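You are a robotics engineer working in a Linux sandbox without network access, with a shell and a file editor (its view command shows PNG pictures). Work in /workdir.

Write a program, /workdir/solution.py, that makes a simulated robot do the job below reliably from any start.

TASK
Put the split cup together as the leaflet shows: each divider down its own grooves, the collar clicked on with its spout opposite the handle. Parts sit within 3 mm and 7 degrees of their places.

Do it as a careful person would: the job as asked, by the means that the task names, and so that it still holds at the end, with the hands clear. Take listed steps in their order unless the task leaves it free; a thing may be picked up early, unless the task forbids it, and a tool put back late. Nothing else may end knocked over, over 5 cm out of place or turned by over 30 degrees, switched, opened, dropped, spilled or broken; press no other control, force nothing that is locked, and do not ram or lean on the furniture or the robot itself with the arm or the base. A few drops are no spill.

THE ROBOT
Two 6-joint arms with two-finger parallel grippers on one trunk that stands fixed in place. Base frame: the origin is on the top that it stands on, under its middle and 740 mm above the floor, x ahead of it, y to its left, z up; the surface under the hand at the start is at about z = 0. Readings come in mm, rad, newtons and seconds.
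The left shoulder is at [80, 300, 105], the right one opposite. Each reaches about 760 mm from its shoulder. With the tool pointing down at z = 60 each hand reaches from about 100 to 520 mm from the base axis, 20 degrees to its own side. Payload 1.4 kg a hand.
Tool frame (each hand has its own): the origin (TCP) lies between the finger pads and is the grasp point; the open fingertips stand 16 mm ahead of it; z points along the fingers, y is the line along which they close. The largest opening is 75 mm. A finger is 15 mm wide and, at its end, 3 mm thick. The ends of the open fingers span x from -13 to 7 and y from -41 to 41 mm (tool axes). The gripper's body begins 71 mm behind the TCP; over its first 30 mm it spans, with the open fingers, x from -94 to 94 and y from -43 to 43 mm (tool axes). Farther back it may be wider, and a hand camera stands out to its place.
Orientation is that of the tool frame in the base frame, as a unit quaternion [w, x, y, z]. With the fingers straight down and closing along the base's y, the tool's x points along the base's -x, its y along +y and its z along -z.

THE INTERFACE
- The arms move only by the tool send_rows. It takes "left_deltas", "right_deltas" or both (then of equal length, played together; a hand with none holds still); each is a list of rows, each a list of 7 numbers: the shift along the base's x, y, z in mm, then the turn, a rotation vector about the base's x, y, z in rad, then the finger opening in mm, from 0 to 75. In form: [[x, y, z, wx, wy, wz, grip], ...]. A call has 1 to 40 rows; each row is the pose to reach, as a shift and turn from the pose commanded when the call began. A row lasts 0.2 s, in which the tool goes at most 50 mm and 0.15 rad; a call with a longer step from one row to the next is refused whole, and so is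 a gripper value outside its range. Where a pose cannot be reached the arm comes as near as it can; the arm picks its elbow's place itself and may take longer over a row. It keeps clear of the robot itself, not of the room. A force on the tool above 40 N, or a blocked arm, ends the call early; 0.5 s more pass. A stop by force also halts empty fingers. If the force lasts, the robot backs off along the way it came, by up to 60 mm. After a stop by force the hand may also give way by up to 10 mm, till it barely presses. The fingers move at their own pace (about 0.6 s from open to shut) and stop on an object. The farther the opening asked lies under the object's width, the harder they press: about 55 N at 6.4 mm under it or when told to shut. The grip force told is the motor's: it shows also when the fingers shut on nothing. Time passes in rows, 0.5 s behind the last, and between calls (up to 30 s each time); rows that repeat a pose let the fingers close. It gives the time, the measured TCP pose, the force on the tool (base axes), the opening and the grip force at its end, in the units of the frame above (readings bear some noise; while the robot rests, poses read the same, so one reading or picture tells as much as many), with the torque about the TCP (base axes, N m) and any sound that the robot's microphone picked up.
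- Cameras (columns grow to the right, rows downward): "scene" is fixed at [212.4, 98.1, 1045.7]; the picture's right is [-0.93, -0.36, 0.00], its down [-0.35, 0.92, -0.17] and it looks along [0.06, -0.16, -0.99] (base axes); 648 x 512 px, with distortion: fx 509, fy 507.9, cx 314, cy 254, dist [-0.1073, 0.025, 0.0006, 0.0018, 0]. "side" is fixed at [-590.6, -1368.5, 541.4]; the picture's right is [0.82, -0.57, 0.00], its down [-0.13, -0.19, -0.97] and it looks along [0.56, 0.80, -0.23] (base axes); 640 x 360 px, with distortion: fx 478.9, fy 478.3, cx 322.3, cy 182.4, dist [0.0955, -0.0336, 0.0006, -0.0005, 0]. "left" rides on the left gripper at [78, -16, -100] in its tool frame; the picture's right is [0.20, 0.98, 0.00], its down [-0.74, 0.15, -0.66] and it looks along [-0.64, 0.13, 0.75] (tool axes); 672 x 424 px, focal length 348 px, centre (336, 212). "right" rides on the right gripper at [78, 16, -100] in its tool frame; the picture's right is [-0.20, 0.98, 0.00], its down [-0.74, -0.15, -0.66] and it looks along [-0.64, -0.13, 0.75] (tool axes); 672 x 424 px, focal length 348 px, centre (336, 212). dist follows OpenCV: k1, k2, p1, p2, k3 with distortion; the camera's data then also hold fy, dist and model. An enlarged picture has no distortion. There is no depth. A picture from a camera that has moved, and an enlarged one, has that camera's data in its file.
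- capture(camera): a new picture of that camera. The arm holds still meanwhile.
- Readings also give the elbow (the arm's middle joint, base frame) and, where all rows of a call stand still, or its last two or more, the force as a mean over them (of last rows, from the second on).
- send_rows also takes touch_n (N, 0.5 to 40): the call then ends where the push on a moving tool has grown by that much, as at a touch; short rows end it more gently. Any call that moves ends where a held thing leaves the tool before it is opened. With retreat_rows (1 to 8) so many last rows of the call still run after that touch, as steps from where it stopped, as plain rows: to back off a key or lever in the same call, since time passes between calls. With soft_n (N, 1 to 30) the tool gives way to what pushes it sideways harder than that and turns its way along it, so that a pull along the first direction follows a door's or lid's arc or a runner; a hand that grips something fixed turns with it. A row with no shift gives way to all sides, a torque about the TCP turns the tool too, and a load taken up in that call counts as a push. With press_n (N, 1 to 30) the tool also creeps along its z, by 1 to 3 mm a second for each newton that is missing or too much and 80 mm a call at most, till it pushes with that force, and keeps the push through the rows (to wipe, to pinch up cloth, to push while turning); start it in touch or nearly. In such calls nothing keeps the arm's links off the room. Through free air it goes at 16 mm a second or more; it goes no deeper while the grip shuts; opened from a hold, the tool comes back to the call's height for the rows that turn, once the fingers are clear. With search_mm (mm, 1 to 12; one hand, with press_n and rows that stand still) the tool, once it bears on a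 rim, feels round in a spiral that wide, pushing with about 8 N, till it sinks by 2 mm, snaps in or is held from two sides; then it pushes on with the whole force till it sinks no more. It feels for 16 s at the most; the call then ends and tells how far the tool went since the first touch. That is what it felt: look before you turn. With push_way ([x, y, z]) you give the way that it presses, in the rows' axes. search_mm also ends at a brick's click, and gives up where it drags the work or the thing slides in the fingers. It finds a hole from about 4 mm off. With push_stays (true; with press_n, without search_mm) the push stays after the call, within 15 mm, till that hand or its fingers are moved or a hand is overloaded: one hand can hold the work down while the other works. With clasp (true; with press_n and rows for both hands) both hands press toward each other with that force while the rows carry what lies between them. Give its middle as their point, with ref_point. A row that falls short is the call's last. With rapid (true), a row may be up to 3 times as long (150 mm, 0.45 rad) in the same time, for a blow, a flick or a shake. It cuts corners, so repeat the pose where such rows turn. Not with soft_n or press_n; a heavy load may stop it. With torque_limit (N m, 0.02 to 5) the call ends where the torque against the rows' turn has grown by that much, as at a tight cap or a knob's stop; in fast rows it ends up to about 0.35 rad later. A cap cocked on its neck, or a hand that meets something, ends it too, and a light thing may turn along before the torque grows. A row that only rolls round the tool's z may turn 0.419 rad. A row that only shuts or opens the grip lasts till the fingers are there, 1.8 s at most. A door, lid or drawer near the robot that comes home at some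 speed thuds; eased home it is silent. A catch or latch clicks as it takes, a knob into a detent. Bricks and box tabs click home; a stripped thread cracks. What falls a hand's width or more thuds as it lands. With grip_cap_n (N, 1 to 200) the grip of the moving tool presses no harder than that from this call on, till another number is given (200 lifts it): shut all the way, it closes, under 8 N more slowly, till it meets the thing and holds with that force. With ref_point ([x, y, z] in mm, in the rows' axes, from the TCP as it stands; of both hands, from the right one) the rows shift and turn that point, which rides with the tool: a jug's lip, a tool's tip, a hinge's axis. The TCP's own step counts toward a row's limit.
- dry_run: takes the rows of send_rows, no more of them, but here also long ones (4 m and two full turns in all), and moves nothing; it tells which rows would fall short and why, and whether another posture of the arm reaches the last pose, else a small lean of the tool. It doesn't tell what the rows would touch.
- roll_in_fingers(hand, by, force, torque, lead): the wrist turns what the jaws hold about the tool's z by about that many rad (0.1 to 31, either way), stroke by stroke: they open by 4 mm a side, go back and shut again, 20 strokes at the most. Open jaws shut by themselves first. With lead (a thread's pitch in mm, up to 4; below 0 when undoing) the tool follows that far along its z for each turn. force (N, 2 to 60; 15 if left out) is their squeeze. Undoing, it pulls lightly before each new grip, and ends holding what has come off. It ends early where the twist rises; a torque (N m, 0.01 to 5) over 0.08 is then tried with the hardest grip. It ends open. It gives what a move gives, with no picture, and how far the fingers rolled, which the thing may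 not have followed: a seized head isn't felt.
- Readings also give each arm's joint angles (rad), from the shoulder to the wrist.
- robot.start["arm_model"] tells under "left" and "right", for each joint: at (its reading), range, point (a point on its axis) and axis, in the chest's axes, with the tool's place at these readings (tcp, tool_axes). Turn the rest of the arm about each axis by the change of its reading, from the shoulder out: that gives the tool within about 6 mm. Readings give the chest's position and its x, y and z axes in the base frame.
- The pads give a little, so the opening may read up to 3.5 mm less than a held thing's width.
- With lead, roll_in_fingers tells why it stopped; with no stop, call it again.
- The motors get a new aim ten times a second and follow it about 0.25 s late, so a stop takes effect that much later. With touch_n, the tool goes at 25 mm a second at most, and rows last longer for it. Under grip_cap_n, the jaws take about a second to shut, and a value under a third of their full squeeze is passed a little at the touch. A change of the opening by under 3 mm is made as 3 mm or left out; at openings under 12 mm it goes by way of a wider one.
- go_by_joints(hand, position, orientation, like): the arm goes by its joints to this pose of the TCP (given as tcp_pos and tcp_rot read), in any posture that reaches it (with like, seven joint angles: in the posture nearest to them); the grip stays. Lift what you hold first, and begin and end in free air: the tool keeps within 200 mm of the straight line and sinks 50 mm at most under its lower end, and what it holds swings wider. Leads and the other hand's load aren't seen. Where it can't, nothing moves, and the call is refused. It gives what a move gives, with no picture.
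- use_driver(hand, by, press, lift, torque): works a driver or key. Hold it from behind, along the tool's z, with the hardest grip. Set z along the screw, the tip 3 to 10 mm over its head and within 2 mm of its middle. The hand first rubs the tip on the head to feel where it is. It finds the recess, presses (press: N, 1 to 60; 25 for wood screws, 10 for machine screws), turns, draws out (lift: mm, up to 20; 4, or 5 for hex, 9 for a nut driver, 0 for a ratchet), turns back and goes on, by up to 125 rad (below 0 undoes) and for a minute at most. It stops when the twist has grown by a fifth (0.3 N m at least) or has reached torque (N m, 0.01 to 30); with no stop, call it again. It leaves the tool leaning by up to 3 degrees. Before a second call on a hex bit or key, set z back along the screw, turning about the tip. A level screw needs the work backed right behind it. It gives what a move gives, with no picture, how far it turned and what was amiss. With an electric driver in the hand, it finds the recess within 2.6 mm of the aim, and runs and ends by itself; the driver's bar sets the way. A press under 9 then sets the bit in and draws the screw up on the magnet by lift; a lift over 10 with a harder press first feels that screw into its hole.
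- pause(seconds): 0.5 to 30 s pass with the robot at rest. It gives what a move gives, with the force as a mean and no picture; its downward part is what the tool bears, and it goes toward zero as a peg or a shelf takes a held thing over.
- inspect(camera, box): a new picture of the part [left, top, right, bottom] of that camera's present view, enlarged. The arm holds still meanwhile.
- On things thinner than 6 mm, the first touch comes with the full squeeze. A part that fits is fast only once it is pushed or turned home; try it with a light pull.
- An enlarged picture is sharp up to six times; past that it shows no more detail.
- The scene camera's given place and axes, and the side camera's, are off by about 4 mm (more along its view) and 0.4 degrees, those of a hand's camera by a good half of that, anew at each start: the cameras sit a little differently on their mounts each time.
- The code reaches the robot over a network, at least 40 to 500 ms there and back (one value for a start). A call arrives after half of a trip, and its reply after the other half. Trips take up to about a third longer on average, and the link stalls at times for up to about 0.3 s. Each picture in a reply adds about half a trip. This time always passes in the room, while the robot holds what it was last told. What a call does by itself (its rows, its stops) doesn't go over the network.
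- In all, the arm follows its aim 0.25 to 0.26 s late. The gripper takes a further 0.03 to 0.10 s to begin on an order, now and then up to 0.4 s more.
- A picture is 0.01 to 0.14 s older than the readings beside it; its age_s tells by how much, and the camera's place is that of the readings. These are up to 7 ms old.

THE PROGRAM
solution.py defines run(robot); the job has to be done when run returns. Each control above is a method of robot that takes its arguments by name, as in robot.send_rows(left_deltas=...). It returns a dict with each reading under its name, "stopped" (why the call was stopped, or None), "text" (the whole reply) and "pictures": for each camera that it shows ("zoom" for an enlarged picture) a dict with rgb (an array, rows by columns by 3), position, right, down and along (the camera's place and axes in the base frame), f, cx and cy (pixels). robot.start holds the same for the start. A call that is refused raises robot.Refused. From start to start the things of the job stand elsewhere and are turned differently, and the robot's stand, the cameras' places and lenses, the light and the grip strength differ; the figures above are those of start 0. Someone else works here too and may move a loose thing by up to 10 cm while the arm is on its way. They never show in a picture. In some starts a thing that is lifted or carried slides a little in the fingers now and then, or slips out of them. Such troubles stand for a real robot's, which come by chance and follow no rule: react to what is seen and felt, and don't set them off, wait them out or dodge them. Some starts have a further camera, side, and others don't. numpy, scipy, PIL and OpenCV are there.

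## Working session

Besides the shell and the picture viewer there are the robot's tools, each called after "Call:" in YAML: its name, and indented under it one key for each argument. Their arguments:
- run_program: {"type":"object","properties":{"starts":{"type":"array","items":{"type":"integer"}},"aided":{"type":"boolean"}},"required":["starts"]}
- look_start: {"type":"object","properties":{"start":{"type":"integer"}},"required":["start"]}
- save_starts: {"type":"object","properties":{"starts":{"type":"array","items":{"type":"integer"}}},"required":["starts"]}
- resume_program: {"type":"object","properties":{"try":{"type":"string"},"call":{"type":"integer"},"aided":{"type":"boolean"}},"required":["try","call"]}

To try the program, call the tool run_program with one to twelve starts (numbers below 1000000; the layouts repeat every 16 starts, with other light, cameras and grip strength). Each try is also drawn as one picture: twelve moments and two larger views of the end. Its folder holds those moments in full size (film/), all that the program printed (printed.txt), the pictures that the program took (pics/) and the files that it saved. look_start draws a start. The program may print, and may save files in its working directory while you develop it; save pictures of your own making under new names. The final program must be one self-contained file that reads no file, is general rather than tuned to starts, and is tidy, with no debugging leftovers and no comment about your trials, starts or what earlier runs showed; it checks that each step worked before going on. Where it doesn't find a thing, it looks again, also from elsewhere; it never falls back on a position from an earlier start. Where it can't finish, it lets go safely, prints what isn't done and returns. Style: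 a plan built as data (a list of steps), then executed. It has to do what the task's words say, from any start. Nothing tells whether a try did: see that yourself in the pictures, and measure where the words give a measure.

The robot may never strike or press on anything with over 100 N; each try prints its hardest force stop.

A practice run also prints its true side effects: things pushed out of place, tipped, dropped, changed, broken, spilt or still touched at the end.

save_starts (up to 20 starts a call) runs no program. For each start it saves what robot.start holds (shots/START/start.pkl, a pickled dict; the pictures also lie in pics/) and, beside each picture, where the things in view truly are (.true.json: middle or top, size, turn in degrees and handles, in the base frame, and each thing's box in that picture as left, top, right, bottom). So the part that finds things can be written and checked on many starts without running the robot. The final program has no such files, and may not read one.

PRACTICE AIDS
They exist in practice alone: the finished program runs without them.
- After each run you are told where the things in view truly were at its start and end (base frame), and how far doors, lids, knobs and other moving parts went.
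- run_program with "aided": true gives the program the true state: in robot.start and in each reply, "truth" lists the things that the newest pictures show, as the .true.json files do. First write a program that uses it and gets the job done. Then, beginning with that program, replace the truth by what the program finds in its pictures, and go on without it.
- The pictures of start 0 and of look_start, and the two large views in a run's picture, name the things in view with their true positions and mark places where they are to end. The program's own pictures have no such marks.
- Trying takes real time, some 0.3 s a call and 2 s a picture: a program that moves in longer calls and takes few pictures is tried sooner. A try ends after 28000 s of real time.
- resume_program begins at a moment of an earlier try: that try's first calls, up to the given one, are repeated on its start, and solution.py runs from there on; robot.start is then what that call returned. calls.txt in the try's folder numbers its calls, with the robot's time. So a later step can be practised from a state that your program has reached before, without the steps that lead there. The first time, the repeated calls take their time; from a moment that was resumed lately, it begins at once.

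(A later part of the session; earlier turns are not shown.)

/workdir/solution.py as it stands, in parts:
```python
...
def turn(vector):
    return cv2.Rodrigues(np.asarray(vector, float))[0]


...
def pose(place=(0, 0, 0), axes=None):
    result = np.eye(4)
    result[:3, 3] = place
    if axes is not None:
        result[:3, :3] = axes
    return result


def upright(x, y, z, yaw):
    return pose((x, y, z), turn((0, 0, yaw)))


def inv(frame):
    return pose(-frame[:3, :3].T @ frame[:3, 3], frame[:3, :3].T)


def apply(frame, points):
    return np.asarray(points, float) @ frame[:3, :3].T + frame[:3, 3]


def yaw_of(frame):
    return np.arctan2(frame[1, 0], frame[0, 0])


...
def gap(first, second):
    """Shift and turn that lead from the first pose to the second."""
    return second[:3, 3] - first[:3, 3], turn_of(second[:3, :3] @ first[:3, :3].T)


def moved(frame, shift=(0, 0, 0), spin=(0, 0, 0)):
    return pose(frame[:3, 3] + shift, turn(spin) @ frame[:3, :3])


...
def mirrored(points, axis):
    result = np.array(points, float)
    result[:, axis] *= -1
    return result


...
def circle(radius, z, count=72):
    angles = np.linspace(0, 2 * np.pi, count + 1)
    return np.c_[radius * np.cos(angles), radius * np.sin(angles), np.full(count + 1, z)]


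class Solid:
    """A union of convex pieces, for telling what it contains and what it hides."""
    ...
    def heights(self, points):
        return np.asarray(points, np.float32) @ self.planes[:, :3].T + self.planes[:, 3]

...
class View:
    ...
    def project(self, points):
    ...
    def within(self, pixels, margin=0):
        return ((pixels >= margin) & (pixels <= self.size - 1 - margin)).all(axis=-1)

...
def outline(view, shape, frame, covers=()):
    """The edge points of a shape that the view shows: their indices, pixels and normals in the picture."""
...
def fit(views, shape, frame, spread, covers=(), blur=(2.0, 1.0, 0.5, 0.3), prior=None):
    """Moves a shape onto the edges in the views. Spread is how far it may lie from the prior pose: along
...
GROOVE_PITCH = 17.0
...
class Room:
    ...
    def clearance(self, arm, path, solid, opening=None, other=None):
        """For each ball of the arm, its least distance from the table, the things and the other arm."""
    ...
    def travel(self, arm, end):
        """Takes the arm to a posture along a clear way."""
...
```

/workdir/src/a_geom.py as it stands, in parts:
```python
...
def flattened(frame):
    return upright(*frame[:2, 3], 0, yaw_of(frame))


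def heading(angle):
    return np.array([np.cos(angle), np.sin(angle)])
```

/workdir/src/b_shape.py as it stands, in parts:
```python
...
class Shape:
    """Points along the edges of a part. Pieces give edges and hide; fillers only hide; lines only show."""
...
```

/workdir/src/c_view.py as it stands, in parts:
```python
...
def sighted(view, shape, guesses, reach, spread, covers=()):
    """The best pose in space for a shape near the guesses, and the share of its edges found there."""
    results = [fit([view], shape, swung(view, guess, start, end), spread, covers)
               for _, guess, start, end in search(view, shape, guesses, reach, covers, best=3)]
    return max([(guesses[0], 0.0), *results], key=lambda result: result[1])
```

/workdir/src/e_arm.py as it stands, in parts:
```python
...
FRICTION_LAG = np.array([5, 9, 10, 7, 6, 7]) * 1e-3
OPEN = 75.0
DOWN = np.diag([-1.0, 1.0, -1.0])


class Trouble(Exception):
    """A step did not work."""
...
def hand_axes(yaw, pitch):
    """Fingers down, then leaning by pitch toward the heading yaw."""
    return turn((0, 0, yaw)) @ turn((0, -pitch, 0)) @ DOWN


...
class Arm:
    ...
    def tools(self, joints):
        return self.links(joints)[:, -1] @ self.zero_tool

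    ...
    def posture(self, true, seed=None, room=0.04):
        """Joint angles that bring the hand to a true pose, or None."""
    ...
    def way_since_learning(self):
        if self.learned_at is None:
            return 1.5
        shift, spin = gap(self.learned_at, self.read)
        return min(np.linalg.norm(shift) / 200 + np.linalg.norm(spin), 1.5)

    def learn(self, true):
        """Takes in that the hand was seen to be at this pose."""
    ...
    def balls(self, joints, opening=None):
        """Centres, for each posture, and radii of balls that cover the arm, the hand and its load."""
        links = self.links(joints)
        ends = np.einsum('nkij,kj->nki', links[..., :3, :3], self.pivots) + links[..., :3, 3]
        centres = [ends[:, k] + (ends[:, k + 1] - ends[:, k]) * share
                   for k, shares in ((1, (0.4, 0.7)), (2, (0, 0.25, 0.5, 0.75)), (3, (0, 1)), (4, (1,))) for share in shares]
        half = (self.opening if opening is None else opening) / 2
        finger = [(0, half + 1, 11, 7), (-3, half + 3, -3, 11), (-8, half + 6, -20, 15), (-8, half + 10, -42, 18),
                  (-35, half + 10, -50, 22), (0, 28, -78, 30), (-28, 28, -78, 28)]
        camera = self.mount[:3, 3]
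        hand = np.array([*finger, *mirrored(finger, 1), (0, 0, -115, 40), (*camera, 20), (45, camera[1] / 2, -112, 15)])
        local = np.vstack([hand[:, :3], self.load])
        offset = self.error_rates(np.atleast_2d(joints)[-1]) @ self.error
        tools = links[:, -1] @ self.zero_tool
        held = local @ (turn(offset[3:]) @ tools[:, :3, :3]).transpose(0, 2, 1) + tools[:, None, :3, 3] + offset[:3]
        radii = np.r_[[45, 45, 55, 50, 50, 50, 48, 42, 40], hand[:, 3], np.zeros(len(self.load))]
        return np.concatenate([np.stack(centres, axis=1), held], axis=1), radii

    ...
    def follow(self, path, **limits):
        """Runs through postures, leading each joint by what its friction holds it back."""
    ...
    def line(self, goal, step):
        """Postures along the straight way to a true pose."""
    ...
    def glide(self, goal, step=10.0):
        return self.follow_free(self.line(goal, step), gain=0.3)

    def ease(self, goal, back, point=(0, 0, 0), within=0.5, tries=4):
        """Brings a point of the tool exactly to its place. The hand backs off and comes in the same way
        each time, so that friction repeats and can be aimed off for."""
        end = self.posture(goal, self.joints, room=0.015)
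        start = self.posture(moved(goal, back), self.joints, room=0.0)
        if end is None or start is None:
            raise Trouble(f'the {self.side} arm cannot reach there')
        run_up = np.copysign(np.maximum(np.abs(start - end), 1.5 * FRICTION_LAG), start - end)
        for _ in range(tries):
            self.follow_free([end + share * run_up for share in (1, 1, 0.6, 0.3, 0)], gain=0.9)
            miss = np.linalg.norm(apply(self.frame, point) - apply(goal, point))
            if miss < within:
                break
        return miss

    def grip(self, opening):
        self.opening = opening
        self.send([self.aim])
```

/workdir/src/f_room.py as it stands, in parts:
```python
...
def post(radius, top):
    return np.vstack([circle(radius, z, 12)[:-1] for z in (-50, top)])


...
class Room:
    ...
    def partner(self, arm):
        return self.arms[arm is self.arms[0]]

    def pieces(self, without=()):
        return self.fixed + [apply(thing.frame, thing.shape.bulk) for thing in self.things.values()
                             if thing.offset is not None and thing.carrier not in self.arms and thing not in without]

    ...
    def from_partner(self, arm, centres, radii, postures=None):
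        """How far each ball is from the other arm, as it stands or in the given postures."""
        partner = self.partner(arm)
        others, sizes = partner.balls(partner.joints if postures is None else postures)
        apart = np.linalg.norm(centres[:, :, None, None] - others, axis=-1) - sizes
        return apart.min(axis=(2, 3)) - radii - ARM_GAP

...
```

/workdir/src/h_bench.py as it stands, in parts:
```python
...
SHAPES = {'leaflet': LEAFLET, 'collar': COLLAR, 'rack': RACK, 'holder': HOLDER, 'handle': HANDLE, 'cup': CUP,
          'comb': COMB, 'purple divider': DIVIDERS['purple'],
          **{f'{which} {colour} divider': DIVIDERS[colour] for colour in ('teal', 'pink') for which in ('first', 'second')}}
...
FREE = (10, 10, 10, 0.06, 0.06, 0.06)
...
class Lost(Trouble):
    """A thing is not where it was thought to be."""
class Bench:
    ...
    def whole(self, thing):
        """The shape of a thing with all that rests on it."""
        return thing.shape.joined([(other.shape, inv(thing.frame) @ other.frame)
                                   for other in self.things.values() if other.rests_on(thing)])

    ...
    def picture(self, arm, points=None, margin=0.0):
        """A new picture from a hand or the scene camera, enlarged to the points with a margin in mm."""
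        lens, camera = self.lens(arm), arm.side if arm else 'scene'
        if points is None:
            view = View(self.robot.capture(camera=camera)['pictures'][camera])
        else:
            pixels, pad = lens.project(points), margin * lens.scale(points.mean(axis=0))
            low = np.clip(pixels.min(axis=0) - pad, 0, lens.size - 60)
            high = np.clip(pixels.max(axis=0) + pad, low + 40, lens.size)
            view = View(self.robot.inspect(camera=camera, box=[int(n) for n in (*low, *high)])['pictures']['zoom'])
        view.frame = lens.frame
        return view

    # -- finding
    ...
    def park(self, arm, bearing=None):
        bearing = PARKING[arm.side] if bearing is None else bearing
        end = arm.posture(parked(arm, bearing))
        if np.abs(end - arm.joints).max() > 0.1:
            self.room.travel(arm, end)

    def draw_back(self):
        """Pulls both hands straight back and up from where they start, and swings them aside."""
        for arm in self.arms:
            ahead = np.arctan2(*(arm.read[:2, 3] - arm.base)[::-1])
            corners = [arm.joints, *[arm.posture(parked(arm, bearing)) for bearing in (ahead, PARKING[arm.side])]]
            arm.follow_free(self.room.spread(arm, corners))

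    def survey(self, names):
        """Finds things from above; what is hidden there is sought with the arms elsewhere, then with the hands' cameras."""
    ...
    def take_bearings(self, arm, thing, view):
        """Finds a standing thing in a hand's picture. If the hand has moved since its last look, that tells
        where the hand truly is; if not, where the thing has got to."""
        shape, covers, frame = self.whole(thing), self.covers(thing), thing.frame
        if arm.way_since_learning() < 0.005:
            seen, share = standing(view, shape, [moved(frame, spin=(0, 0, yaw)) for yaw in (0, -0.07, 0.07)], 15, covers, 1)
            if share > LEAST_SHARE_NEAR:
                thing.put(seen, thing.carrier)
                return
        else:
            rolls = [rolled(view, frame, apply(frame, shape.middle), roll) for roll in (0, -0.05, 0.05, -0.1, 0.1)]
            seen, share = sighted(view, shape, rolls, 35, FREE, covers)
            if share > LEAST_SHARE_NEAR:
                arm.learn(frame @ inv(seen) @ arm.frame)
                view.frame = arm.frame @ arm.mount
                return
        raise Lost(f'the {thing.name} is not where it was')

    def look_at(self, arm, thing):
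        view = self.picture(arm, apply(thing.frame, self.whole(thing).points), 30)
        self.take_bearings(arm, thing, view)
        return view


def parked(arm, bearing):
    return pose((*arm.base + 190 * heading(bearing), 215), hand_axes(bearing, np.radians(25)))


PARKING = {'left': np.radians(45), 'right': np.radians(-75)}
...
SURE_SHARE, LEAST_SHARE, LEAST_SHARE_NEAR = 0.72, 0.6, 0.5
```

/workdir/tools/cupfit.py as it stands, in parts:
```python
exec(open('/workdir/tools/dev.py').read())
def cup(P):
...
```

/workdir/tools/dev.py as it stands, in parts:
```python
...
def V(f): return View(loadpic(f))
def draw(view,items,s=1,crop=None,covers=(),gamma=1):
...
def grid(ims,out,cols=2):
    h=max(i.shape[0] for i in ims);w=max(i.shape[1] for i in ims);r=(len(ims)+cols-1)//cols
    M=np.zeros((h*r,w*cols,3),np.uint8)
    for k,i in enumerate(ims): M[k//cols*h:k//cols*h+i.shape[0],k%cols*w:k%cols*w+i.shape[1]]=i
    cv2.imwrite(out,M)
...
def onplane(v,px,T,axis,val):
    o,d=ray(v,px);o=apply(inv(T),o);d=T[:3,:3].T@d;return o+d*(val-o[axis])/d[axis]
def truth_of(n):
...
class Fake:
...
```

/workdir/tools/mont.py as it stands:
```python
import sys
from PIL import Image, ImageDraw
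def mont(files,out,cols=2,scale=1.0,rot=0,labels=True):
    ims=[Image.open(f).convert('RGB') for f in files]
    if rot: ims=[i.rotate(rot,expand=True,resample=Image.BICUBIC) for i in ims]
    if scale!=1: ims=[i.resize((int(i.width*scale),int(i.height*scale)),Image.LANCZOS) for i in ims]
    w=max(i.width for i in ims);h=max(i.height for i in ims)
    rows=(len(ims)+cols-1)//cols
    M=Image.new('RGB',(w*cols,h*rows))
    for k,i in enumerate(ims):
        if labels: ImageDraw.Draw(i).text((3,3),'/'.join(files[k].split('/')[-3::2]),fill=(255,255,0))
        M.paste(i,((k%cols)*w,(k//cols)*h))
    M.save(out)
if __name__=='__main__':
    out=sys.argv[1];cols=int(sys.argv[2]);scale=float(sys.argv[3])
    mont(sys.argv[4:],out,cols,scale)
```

```bash
cd /workdir; python3 - <<'EOF'
s=open('src/h_bench.py').read()
s=s.replace("        view.frame = lens.frame\n        return view\n","        if arm:\n            view.frame = arm.frame @ inv(arm.read) @ view.frame\n        return view\n")
s=s.replace('''                arm.learn(frame @ inv(seen) @ arm.frame)
                view.frame = arm.frame @ arm.mount
''','''                arm.learn(frame @ inv(seen) @ arm.frame)
                view.frame = frame @ inv(seen) @ view.frame
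''')
open('src/h_bench.py','w').write(s)
s=open('src/e_arm.py').read()
s=s.replace("def ease(self, goal, back, point=(0, 0, 0), within=0.5, tries=4):","def ease(self, goal, back, points, within, tries=5):")
s=s.replace("Brings a point of the tool exactly to its place.","Brings points of the tool exactly to their places.")
s=s.replace("miss = np.linalg.norm(apply(self.frame, point) - apply(goal, point))","miss = np.linalg.norm(apply(self.frame, points) - apply(goal, points), axis=1).max()")
s=s.replace('''        radii = np.r_[[45''','''        radii = np.r_[[45''')
s=s.replace("hand = np.array([*finger, *mirrored(finger, 1), (0, 0, -115, 40), (*camera, 20), (45, camera[1] / 2, -112, 15)])",
"fingers = [side for ball in finger for side in (ball, mirrored([ball], 1)[0])]\n        hand = np.array([*fingers, (0, 0, -115, 40), (*camera, 20), (45, camera[1] / 2, -112, 15)])")
s=s.replace("OPEN = 75.0\n","OPEN = 75.0\nFINGERTIP_BALLS = slice(9, 15)\n")
open('src/e_arm.py','w').write(s)
EOF
cat > src/i_job.py <<'EOF'
# ---------------------------------------------------------------- how each part is handled

# grasps: tool poses in the part's frame. opening, width, let_go: the fingers before, while and after holding.
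# lift: how far it is drawn straight up. heights: above its seat, where it arrives, is lined up and is checked.
# turns: the ways round in which it fits.
Handling = namedtuple('Handling', 'grasps opening width let_go lift heights turns')
BACK_OFF = 50.0


def grasps_at(pad, bearings, pitches):
    """Grasps that put the pads, 6 mm ahead of the tool's origin, on a point."""
    return [pose(pad, hand_axes(*np.radians((bearing, pitch)))) @ pose((0, 0, -6)) for pitch in pitches for bearing in bearings]


DIVIDER_HANDLING = Handling(grasps_at((0, 0, 100), (0, 180), (45, 52, 60)), 30, 3, 10, 32, (112, 96, 72, 40, 2), (0, 180))
HANDLING = {
    **{name: DIVIDER_HANDLING for name in SHAPES if 'divider' in name},
    'handle': Handling(grasps_at((-20, 0, 48), (0, 180), (0, 15, 30, 45)), 50, 17.4, 40, 30, (100, 80, 66, 48, 2), (0,)),
    'collar': Handling(grasps_at((63, 0, 22), (180, 0), (0, 12, 25)), 72, 46, 65, 30, (42, 17, 4), (0,)),
    'comb': Handling(grasps_at((0, 0, 25), (90, -90), (0, 12, 25)), 30, 5, 16, 30, (40, 19, 8, 1), (0, 180)),
}


class Worker:
    def __init__(self, bench):
        self.bench, self.room = bench, bench.room

    # -- choosing

    def postures(self, arm, hold, rise):
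        """The arm backed off from a hold, at it, and raised from it; None if one is out of reach."""
        postures = [None]
        for frame in (moved(hold, (0, 0, rise)), hold, hold @ pose((0, 0, -BACK_OFF))):
            postures.append(arm.posture(frame, postures[-1]))
            if postures[-1] is None:
                return None
        return np.array(postures[:0:-1])

    def leeway(self, arm, hold, rise, opening, solid):
        """The least room, in mm, that the arm has for working at a hold."""
        postures = self.postures(arm, hold, rise)
        if postures is None:
            return -np.inf
        room = self.room.clearance(*arm.balls(postures, opening), solid)
        room[:, FINGERTIP_BALLS] += 16
        return min(room.min(), 150 * min(map(arm.room, postures)))

    def holds(self, part, frames, rise, opening, ways=None):
        """The ways to hold a part at these poses, as (leeway, arm, grasp, pose), the best first."""
        solid = Solid(self.room.pieces([part]))
        ways = ways or [(20, arm, grasp, None) for grasp in HANDLING[part.name].grasps for arm in self.room.arms]
        found = [(min(before, self.leeway(arm, frame @ grasp, rise, opening, solid)), arm, grasp, frame)
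                 for before, arm, grasp, _ in ways for frame in frames]
        return sorted([way for way in found if way[0] > 2], key=lambda way: -way[0])

    def free_spots(self, part, arm, grasp):
        """Poses on the table where a part could stand for this arm to take it so."""
        solid, reach = Solid(self.room.pieces([part])), np.linalg.norm(part.shape.bulk[:, :2], axis=1).max()
        spots = [(*arm.base + distance * heading(bearing), bearing)
                 for distance in (300, 250, 350, 400, 200, 450) for bearing in np.radians(np.arange(-90, 91, 10))]
        for swing in np.radians((0, 25, -25, 50, -50)):
            for x, y, bearing in spots:
                if x > 130 and abs(y) < 430 and solid.distance([(x, y, 15), (x, y, 60)]).min() > reach + 20:
                    yield upright(x, y, 0, bearing + swing - yaw_of(grasp @ pose(axes=DOWN)))

    def choose(self, part, seats):
        """Arm and grasp for a part, and the pose to take it to: its seat, or a spot where it can be taken anew."""
        handling = HANDLING[part.name]
        at_seat = self.holds(part, seats, handling.heights[0], handling.let_go)
        here = self.holds(part, [part.frame], handling.lift, handling.opening)
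        direct = self.holds(part, seats, handling.heights[0], handling.let_go, here) if here else []
        for wanted in (12, 6, 2):
            if direct and direct[0][0] >= wanted:
                return (*direct[0][1:], True)
            for way in at_seat[:3] if here and part.carrier is None else []:
                for spot in self.free_spots(part, *way[1:3]):
                    second = self.holds(part, [spot], handling.lift, handling.opening, [way])
                    if second and second[0][0] >= wanted + 3:
                        first = self.holds(part, [spot], handling.lift, handling.opening, here)
                        if first and first[0][0] >= wanted:
                            return (*first[0][1:], False)
        raise Trouble(f'neither arm can take the {part.name} to its place')

    def lookout(self, arm, target, hold, postures):
        """A posture from which the arm's camera watches the other hand work at a target, from the side."""
        solid, ways = Solid(self.room.pieces()), []
        for bearing, slope, distance in itertools.product(np.radians(np.arange(0, 360, 12)), (0.5, 0.7), (300, 350, 400)):
            askew = abs(np.sin(bearing - yaw_of(hold @ pose(axes=DOWN))))
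            eye = target - distance * np.array([*np.cos(slope) * heading(bearing), -np.sin(slope)])
            if askew > 0.55 and 40 < np.linalg.norm(eye[:2] - arm.base) < 500:
                hand = pose(axes=hand_axes(0, np.radians(50) - slope)) @ arm.mount
                toe_in = np.arctan2(hand[1, 2], hand[0, 2])
                axes = hand_axes(bearing - toe_in, np.radians(50) - slope)
                joints = arm.posture(pose(eye - axes @ arm.mount[:3, 3], axes), room=0.1)
                if joints is not None:
                    balls = arm.balls(joints, OPEN)
                    room = min(self.room.clearance(*balls, solid).min(), self.room.from_partner(arm, *balls, postures).min())
                    ways.append((min(room, 35) - 25 * abs(askew - 0.85) - 0.06 * distance - 8 * slope, room, joints))
        ways = [way for way in ways if way[1] > 12]
        if not ways:
            raise Trouble(f'the {arm.side} hand finds no place to watch from')
        return max(ways, key=lambda way: way[0])[2]

    # -- doing

    def make_way(self, arm, postures):
        """Parks the other arm if it is near these postures."""
        if self.room.from_partner(arm, *arm.balls(postures)).min() < 25:
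            self.bench.park(self.room.partner(arm))

    def take(self, arm, part, grasp):
        handling, landmark = HANDLING[part.name], part.carrier or part
        postures = self.postures(arm, part.frame @ grasp, handling.lift)
        self.make_way(arm, postures)
        arm.opening = handling.opening
        self.room.travel(arm, postures[0])
        for _ in range(3):
            self.bench.look_at(arm, landmark)
            before = part.frame @ grasp @ pose((0, 0, -BACK_OFF))
            if np.linalg.norm(gap(arm.frame, before)[0]) < 6:
                break
            arm.glide(before)
        hold = part.frame @ grasp
        arm.glide(hold @ pose((0, 0, -20)))
        arm.glide(hold, 7)
        if np.linalg.norm(gap(arm.frame, hold)[0]) > 1.5:
            arm.ease(hold, -8 * hold[:3, 2], [(0, 0, 6)], 1.5, 3)
        arm.grip(0)
        if abs(arm.width - handling.width) > 3.5 or arm.width < 0.5:
            arm.grip(handling.opening)
            arm.glide(arm.frame @ pose((0, 0, -BACK_OFF)))
            raise Lost(f'the fingers missed the {part.name}')
        part.put(part.frame, arm)
        arm.load = apply(part.offset, part.shape.points[::len(part.shape.points) // 70])
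        arm.glide(moved(arm.frame, (0, 0, handling.lift)), 6)

    def let_go(self, arm, part, frame, carrier=None):
        arm.load = arm.load[:0]
        arm.grip(HANDLING[part.name].let_go)
        part.put(frame, carrier)
        arm.glide(arm.frame @ pose((0, 0, -BACK_OFF)), 8)

    def gauge(self, arm, part, base):
        """Measures how the held part lies, against the thing that it goes on."""
        points = np.vstack([apply(thing.frame, thing.shape.bulk) for thing in (part, base)])
        views = []
        for eye in (self.room.partner(arm), arm):
            lens = self.bench.lens(eye)
            if eye is not arm or lens.within(lens.project(apply(base.frame, base.shape.points))).mean() > 0.6:
                views.append(self.bench.picture(eye, points, 18))
                self.bench.take_bearings(eye, base, views[-1])
        self.gauge_hold(arm, part, views)

    def gauge_hold(self, arm, part, views):
        covers = self.bench.covers(part)
        guesses = [arm.frame @ pose(axes=turn((0, angle, 0))) @ part.offset for angle in (0, -0.08, 0.08, -0.17, 0.17, -0.3, 0.3)]
        frame, share = sighted(views[0], part.shape, guesses, 22, FREE, covers)
        if len(views) > 1:
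            frame, share = fit(views, part.shape, frame, FREE, covers)
        if share < LEAST_SHARE_NEAR:
            raise Trouble(f'the {part.name} cannot be made out in the hand')
        part.put(frame, arm)
        arm.load = apply(part.offset, part.shape.points[::len(part.shape.points) // 70])

    def set_down(self, arm, part, spot):
        self.make_way(arm, self.postures(arm, spot @ part.offset_inverse, 30))

    def bring(self, arm, part, base, seat):
        """Carries the held part over its seat, with the other hand's camera set to watch."""
        height, watcher = HANDLING[part.name].heights[0], self.room.partner(arm)
        hold = base.frame @ seat @ inv(part.offset)
        postures = self.postures(arm, hold, height)
        if postures is None:
            raise Trouble(f'the {arm.side} arm cannot reach the {base.name}')
        target = apply(base.frame @ seat, (0, 0, HANDLING[part.name].heights[1]))
        lookout = self.lookout(watcher, target, hold, postures)
        self.make_way(arm, postures) if np.abs(lookout - watcher.joints).max() > 0.35 else None
        if np.abs(lookout - watcher.joints).max() > 0.35:
            watcher.opening = OPEN
            self.room.travel(watcher, lookout)
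        self.bench.look_at(watcher, base)
        self.room.travel(arm, arm.posture(moved(base.frame @ seat @ inv(part.offset), (0, 0, height))))

    def miss(self, part, base, seat, height):
        """How far the part's foot is from its line over the seat, and how far above the given height."""
        foot = part.shape.bulk[part.shape.bulk[:, 2] < 6]
        off = apply(inv(base.frame @ seat) @ part.frame, foot) - foot
        return np.linalg.norm(off[:, :2], axis=1).max(), off[:, 2].mean() - height

    def insert(self, arm, part, base, seat):
        """Lines the part up and lowers it in stages, backing out whenever it catches."""
        _, hover, *stages = HANDLING[part.name].heights

        def hold_at(height):
            return base.frame @ seat @ pose((0, 0, height)) @ inv(part.offset)

        self.gauge(arm, part, base)
        for _ in range(4):
            for _ in range(5):
                foot = apply(part.offset, part.shape.bulk[part.shape.bulk[:, 2] < 6])
                arm.ease(hold_at(hover), (0, 0, 10), foot, 0.7)
                self.gauge(arm, part, base)
                aside, above = self.miss(part, base, seat, hover)
                if aside < 1.2 and abs(above) < 3:
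                    break
            for height in stages:
                arm.follow(arm.line(hold_at(height), 4), touch_n=18)
                self.gauge(arm, part, base)
                aside, above = self.miss(part, base, seat, height)
                if above > 4 or aside > 4:
                    break
            else:
                return
            arm.follow(arm.line(moved(arm.frame, (0, 0, hover + 4 - height - above)), 5))
            self.gauge(arm, part, base)
        raise Trouble(f'the {part.name} does not go in')

    def fit_part(self, step):
        part, base = self.bench.things[step.part], self.bench.things[step.base]
        seats = [step.seat @ upright(0, 0, 0, np.radians(angle)) for angle in HANDLING[part.name].turns]
        for _ in range(3):
            arm, grasp, target, final = self.choose(part, [base.frame @ seat for seat in seats])
            seat = inv(base.frame) @ target
            self.take(arm, part, grasp)
            if final:
                self.bring(arm, part, base, seat)
                self.insert(arm, part, base, seat)
                self.let_go(arm, part, base.frame @ seat, base)
                return
            self.set_down(arm, part, target)


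Step = namedtuple('Step', 'action part base seat')
FLOOR = 5.2
PLAN = [
    Step(Worker.fit_part, 'purple divider', 'cup', pose((0, 0, FLOOR))),
    Step(Worker.fit_part, 'first teal divider', 'cup', pose((0, GROOVE_PITCH, FLOOR))),
    Step(Worker.fit_part, 'second teal divider', 'cup', pose((0, -GROOVE_PITCH, FLOOR))),
    Step(Worker.fit_part, 'first pink divider', 'cup', pose((0, 2 * GROOVE_PITCH, FLOOR))),
    Step(Worker.fit_part, 'second pink divider', 'cup', pose((0, -2 * GROOVE_PITCH, FLOOR))),
]


def run(robot):
    bench = Bench(robot)
    worker = Worker(bench)
    bench.draw_back()
    bench.survey(list(LOOKS))
    for step in PLAN:
        step.action(worker, step)
EOF
cat > exp/debug.py <<'EOF'


# ================================================================ DEBUG (not part of the final file)
import pickle, time, traceback
np.set_printoptions(precision=1, suppress=True, linewidth=200)
DBG = dict(n=0, truth={}, rec=[], calls=0, t0=time.time())
def _show(T): return f"{T[:3,3]} y{np.degrees(yaw_of(T)):.1f} t{np.degrees([T[0,2],T[1,2]])}"
def _draw(view, items):
    im = view.rgb[:, :, ::-1].copy()
    for k, (sh, T, cov) in enumerate(items):
        _, px, n = outline(view, sh, T, cov)
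        for p in px[::2]:
            cv2.circle(im, tuple((p * 16).astype(int)), 10, [(0, 255, 255), (0, 255, 0), (255, 0, 255)][k % 3], -1, cv2.LINE_AA, 4)
    return im
class _Robot:
    Refused = None
    def __init__(s, r): s.r = r; s.start = r.start; s.Refused = r.Refused
    def __getattr__(s, name):
        f = getattr(s.r, name)
        def g(**kw):
            rep = f(**kw); DBG['calls'] += 1
            if name == 'send_rows' and (rep['stopped'] or 'reach' in rep['text'] or 'click' in rep['text'].lower() or 'sound' in rep['text'].lower() or 'thud' in rep['text'].lower()):
                print(f"   #{DBG['calls']} !!", rep['stopped'], '|', ' / '.join(l for l in rep['text'].split('\n') if not l.startswith(('left_', 'right_', 'chest', 'clock')))[:300])
            if name == 'dry_run' and 'short' in rep['text']: print('   dry:', rep['text'][:200])
            if 'truth' in rep: DBG['truth'] = rep['truth']
            return rep
        return g
def _wrap(cls, name, after):
    f = getattr(cls, name)
    def g(self, *a, **k):
        try: r = f(self, *a, **k)
        except Trouble as e:
            after(self, e, *a, **k); raise
        after(self, r, *a, **k); return r
    setattr(cls, name, g)
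_last = {}
def _spy(name):
    f = globals()[name]
    def g(view, shape, *a, **k):
        r = f(view, shape, *a, **k); _last['fit'] = (view, shape, r); return r
    globals()[name] = g
for _n in ('fit', 'sighted', 'standing'): _spy(_n)
def _pic(self, r, arm, *a, **k):
    r.call = DBG['calls']
_wrap(Bench, 'picture', _pic)
def _find(self, r, name, view, arm=None):
    t = self.things[name]; print(f"#{DBG['calls']} find {name} {r} last share {_last['fit'][2][1]:.2f}", _show(t.frame) if r else '')
_wrap(Bench, 'find', _find)
_wrap(Bench, 'read_rack', lambda s, r, *a: print('rack:', [(t.name[:9], int(t.offset[1, 3]), round(float(np.degrees(t.offset[1, 2])), 1)) for t in s.things.values() if t.carrier is s.things['rack']]))
_tb = Bench.take_bearings
def _take_bearings(self, arm, thing, view):
    f0, t0, still = arm.frame, thing.frame, arm.way_since_learning() < .005
    try: _tb(self, arm, thing, view)
    finally:
        d, w = gap(t0, thing.frame) if still else gap(f0, arm.frame)
        print(f"  #{view.call} {arm.side} sees {thing.name} share {_last['fit'][2][1]:.2f} {'thing moved' if still else 'hand off'} {d} {np.degrees(w)}")
        view.items = [(self.whole(thing), thing.frame, self.covers(thing))]
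        cv2.imwrite(f'o{view.call:03d}.jpg', _draw(view, view.items))
        DBG['rec'].append(dict(kind='bearings', call=view.call, side=arm.side, thing=thing.name, frame=thing.frame, view=view.frame, read=arm.read, true=arm.frame, joints=arm.joints))
Bench.take_bearings = _take_bearings
def _gh(self, r, arm, part, views):
    print(f"  held {part.name} share {_last['fit'][2][1]:.2f} tool-in-part {inv(part.offset)[:3,3]} pitch {np.degrees(np.arccos(-inv(part.offset)[2,2])):.1f} w {arm.width} F {arm.force}")
    for v in views:
        cv2.imwrite(f'o{v.call:03d}.jpg', _draw(v, getattr(v, 'items', []) + [(part.shape, part.frame, self.bench.covers(part))]))
    DBG['rec'].append(dict(kind='held', calls=[v.call for v in views], part=part.name, frame=part.frame, views=[v.frame for v in views], hand=arm.frame, width=arm.width))
_wrap(Worker, 'gauge_hold', _gh)
_wrap(Worker, 'miss', lambda s, r, part, base, seat, h: print(f"    at {h}: aside {r[0]:.1f} above {r[1]:.1f} rel {_show(inv(base.frame@seat)@part.frame)}"))
_wrap(Arm, 'ease', lambda s, r, *a, **k: print(f"  #{DBG['calls']} ease {s.side} miss {r if isinstance(r, Exception) else round(r, 1)}"))
_wrap(Room, 'travel', lambda s, r, arm, end: print(f"  #{DBG['calls']} travel {arm.side} -> {arm.frame[:3,3]} off {gap(arm.read, arm.tools(end)[0])[0] if end is not None else None} {r or ''}"))
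_wrap(Worker, 'choose', lambda s, r, part, seats: print(f"#{DBG['calls']} t={time.time()-DBG['t0']:.0f} CHOOSE {part.name}:", r if isinstance(r, Exception) else f"{r[0].side} pitch {np.degrees(np.arccos(-r[1][2,2])):.0f} bearing {np.degrees(yaw_of(r[1]@pose(axes=DOWN))):.0f} final {r[3]} to {_show(r[2])}"))
_run = run
def run(robot):
    try: _run(_Robot(robot))
    except Exception: traceback.print_exc(file=__import__('sys').stdout)
    print(f"END calls {DBG['calls']} t={time.time()-DBG['t0']:.0f}")
    pickle.dump(DBG['rec'], open('rec.pkl', 'wb'))
EOF
cat > tools/build.sh <<'EOF'
cd /workdir; cat src/[a-z]_*.py > solution.py
for f in "$@"; do cat exp/$f.py >> solution.py; done
python3 -c "exec(open('solution.py').read())"
EOF
sed -i 's/\[a-g\]_\*/[a-z]_*/' tools/dev.py
cat >> tools/dev.py <<'EOF'
def fake_bench(n):
    b=Bench(Fake(n));T=truth_of(n)
    for a in b.arms: a.joints=a.posture(parked(a,PARKING[a.side]));a.read=a.tools(a.joints)[0]
    ds=sorted([k for k in T if 'divider' in k],key=lambda k:T[k][0,3])
    b.things['rack'].put(upright(*np.mean([T[k][:2,3] for k in ds],0),0,yaw_of(T[ds[0]])))
    for k in ('leaflet','collar','handle','cup'): b.things[k].put(T[k])
    b.things['holder'].put(flattened(T['comb']));b.things['comb'].put(T['comb'],b.things['holder'])
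    for k,nm in zip(ds,('first pink','second pink','first teal','purple','second teal')): b.things[nm+' divider'].put(T[k],b.things['rack'])
    return b
EOF
cat > /tmp/t.py <<'EOF'
exec(open('/workdir/tools/dev.py').read())
PL=PLAN+[Step(None,'handle','cup',pose((-82.75,0,20))),Step(None,'collar','cup',pose((0,0,84))),Step(None,'comb','collar',pose((62,0,14)))]
import sys
for n in map(int,sys.argv[1:]):
    b=fake_bench(n);w=Worker(b);print('start',n)
    for st in PL:
        part,base=b.things[st.part],b.things[st.base];t0=time.time()
        seats=[base.frame@st.seat@upright(0,0,0,np.radians(a)) for a in HANDLING[part.name].turns]
        o=''
        try:
            for k in range(3):
                arm,g,tg,fin=w.choose(part,seats)
                o+=f" {arm.side} p{np.degrees(np.arccos(-g[2,2])):.0f} b{np.degrees(yaw_of(g@pose(axes=DOWN))):.0f} "+('' if fin else f"{tg[:2,3].round()} {np.degrees(yaw_of(tg)):.0f} ;")
                part.put(tg,base if fin else None)
                if fin: break
            H=HANDLING[part.name];ob=b.room.partner(arm)
            q=w.lookout(ob,apply(tg,(0,0,H.heights[1])),tg@g,w.postures(arm,tg@g,H.heights[0]))
            c=ob.tools(q)[0]@ob.mount;o+=f" eye {c[:3,3].round()}"
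        except Trouble as e: o+=str(e);part.put(seats[0],base)
        if n<2 or 'divider' not in st.part: print('  ',st.part,o,f'{time.time()-t0:.1f}s')
EOF
python3 /tmp/t.py 0 1 2 5
```

```text
start 0
   purple divider  left p52 b0  eye [ 125. -214.  245.] 0.7s
   first teal divider  right p52 b180  eye [142.  95. 245.] 0.6s
   second teal divider  left p45 b0  eye [ 108. -214.  245.] 0.6s
   first pink divider  right p60 b180  eye [159.  95. 245.] 0.6s
   second pink divider  left p45 b0  eye [  91. -214.  245.] 0.7s
   handle  right p0 b180 [163.  18.] -70 ; left p30 b0  eye [ 125. -132.  244.] 0.8s
   collar  right p12 b180  eye [125.  95. 245.] 0.4s
   comb  right p25 b-90  eye [184. 145. 285.] 0.6s
start 1
   purple divider  left p60 b0  eye [ 139. -312.  245.] 0.5s
   first teal divider  left p45 b0  eye [ 233. -373.  245.] 0.5s
   second teal divider  left p45 b0  eye [ 164. -365.  245.] 0.5s
   first pink divider neither arm can take the first pink divider to its place 0.3s
   second pink divider  left p45 b0  eye [ 115. -336.  245.] 0.5s
   handle  right p0 b180 [ 138. -143.] -80 ; left p30 b0  eye [ 162. -327.  244.] 1.5s
   collar neither arm can take the collar to its place 0.2s
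   comb  right p25 b-90 the left hand finds no place to watch from 0.7s
start 2
   handle  right p15 b0 [210.  40.] -35 ; left p30 b0  eye [ 125. -132.  244.] 23.7s
   collar  right p0 b0 [ 189. -147.] -80 ; right p12 b180  eye [125.  95. 245.] 0.8s
   comb  right p25 b-90  eye [184. 145. 285.] 0.6s
start 5
   handle  right p0 b0 [163.  18.] -45 ; left p30 b0  eye [ 125. -132.  244.] 1.9s
   collar  right p12 b180  eye [125.  95. 245.] 0.4s
   comb  right p25 b-90  eye [184. 145. 285.] 0.6s
```

```bash
cd /workdir; cat > /tmp/t2.py <<'EOF'
exec(open('/workdir/tools/dev.py').read())
b=fake_bench(1);w=Worker(b);L,R=b.arms
p=b.things['first pink divider'];so=Solid(b.room.pieces([p]))
for arm in (L,R):
  for br in (0,180):
    for pit in (0,20,35,45,52,60):
        g=grasps_at((0,0,100),(br,),(pit,))[0];q=w.postures(arm,p.frame@g,32)
        q2=w.postures(arm,b.things['cup'].frame@pose((0,34,5))@g,112);q3=w.postures(arm,b.things['cup'].frame@upright(0,34,5,np.pi)@g,112)
        if q is None: print(arm.side,br,pit,None,q2 is not None,q3 is not None);continue
        c=b.room.clearance(*arm.balls(q,30),so);print(arm.side,br,pit,c.min(1).round(),c.argmin(1),[round(arm.room(x),2) for x in q],q2 is not None,q3 is not None)
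for z in (25,60,150,220):
  o=[]
  for pit in (0,10,20,30,45,60,75,90):
    ok=[r for r in range(100,800,10) if R.posture(pose((60+r,-300,z),hand_axes(0,np.radians(pit)))) is not None]
    o.append((pit,min(ok),max(ok)) if ok else None)
  print(z,o)
EOF
python3 /tmp/t2.py; python3 tools/mont.py v/a.png 2 1 shots/1/pics/000_side.png shots/0/pics/000_side.png 2>&1 | tail -1; ls shots/*/pics/000_side.png | tr '\n' ' '
```

```text
left 0 0 None False False
left 0 20 [2. 2. 2.] [24 24 24] [np.float64(0.35), np.float64(0.54), np.float64(0.41)] False False
left 0 35 [-4.  2.  2.] [ 7 24 24] [np.float64(0.62), np.float64(0.82), np.float64(0.69)] False False
left 0 45 [-27.  -5.  -5.] [7 7 7] [np.float64(0.8), np.float64(0.9), np.float64(0.89)] True False
left 0 52 [-28. -15. -15.] [7 7 7] [np.float64(0.84), np.float64(0.79), np.float64(0.9)] True False
left 0 60 [-20. -23. -23.] [20  7  7] [np.float64(0.7), np.float64(0.65), np.float64(0.76)] True False
left 180 0 None False False
left 180 20 None False False
left 180 35 None False False
left 180 45 None False True
left 180 52 None False True
left 180 60 None False True
right 0 0 [31.  5. 18.] [ 9 13  9] [np.float64(0.06), np.float64(0.13), np.float64(0.13)] False False
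right 0 20 None False False
right 0 35 None False False
right 0 45 None False False
right 0 52 None False False
right 0 60 None False False
right 180 0 [20.  5. 18.] [ 6 14 10] [np.float64(0.06), np.float64(0.26), np.float64(0.13)] False False
right 180 20 [31.  5. 18.] [10 14 10] [np.float64(0.2), np.float64(0.4), np.float64(0.28)] False False
right 180 35 [31.  5. 18.] [10 14 10] [np.float64(0.24), np.float64(0.48), np.float64(0.35)] False False
right 180 45 [32.  5. 18.] [10 14 10] [np.float64(0.23), np.float64(0.51), np.float64(0.38)] False False
right 180 52 [32.  6. 18.] [10 14 10] [np.float64(0.19), np.float64(0.52), np.float64(0.39)] False False
right 180 60 [31.  6. 18.] [10 14 10] [np.float64(0.11), np.float64(0.49), np.float64(0.37)] False False
25 [(0, 100, 460), (10, 100, 500), (20, 100, 550), (30, 100, 590), (45, 130, 660), (60, 260, 710), (75, 340, 750), (90, 510, 770)]
60 [(0, 100, 430), (10, 100, 490), (20, 100, 530), (30, 100, 580), (45, 110, 650), (60, 180, 700), (75, 320, 750), (90, 460, 770)]
150 [(0, 130, 320), (10, 100, 420), (20, 100, 480), (30, 100, 530), (45, 100, 610), (60, 130, 680), (75, 200, 730), (90, 300, 760)]
220 [None, None, (20, 160, 400), (30, 110, 480), (45, 100, 560), (60, 100, 640), (75, 140, 700), (90, 210, 750)]
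shots/0/pics/000_side.png shots/1/pics/000_side.png shots/10/pics/000_side.png shots/11/pics/000_side.png shots/12/pics/000_side.png shots/13/pics/000_side.png shots/14/pics/000_side.png shots/15/pics/000_side.png shots/2/pics/000_side.png shots/3/pics/000_side.png shots/4/pics/000_side.png shots/5/pics/000_side.png shots/6/pics/000_side.png shots/7/pics/000_side.png shots/8/pics/000_side.png shots/9/pics/000_side.png 
```

View /workdir/v/a.png

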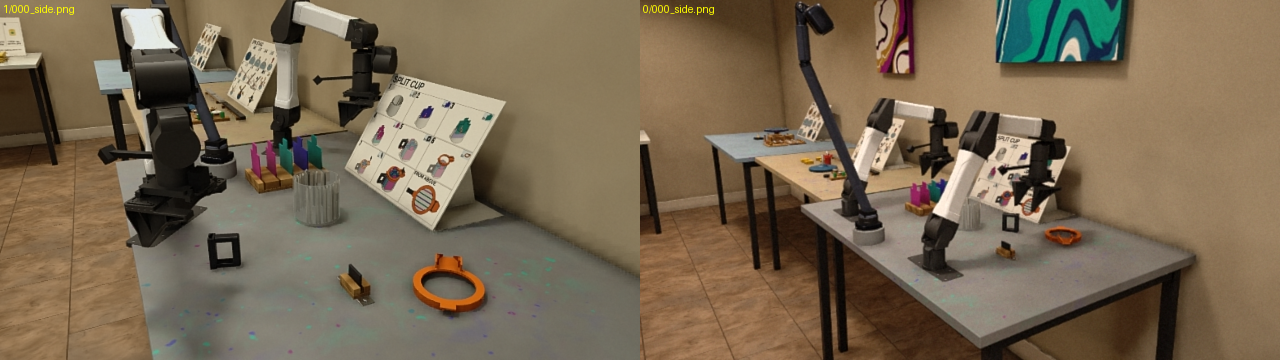

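```bash
cd /workdir; cat > /tmp/t2.py <<'EOF'
exec(open('/workdir/tools/dev.py').read())
v=V('shots/0/pics/000_side.png')
for px in ((226,215),(163,62),(195,140),(229,228),(229,240)): print(onplane(v,px,np.eye(4),1,0))
strut=np.vstack([circle(22,60,8)[:-1],circle(22,700,8)[:-1]+(-225,0,0)])
S=Shape([post(52,45)[12:].tolist()+circle(52,0,12)[:-1].tolist(),post(36,85)[12:].tolist()+circle(36,45,12)[:-1].tolist(),strut],spacing=5)
ims=[]
for f in ('shots/0/pics/000_side.png','shots/1/pics/000_side.png','shots/6/pics/000_side.png','runs/009_start24/pics/004_scene.png'):
    v=V(f);c=v.project(np.array([0,0,130.]));ims.append(draw(v,[(S,np.eye(4))],2,crop=(max(c[0]-90,0),max(c[1]-90,0),c[0]+70,c[1]+70)))
grid(ims,'v/a.png',4)
EOF
python3 /tmp/t2.py
```

```text
[-2.45  0.   85.84]
[-166.06    0.    557.59]
[-88.79   0.   333.76]
[ 5.66  0.   40.66]
[3.7  0.   0.21]
```

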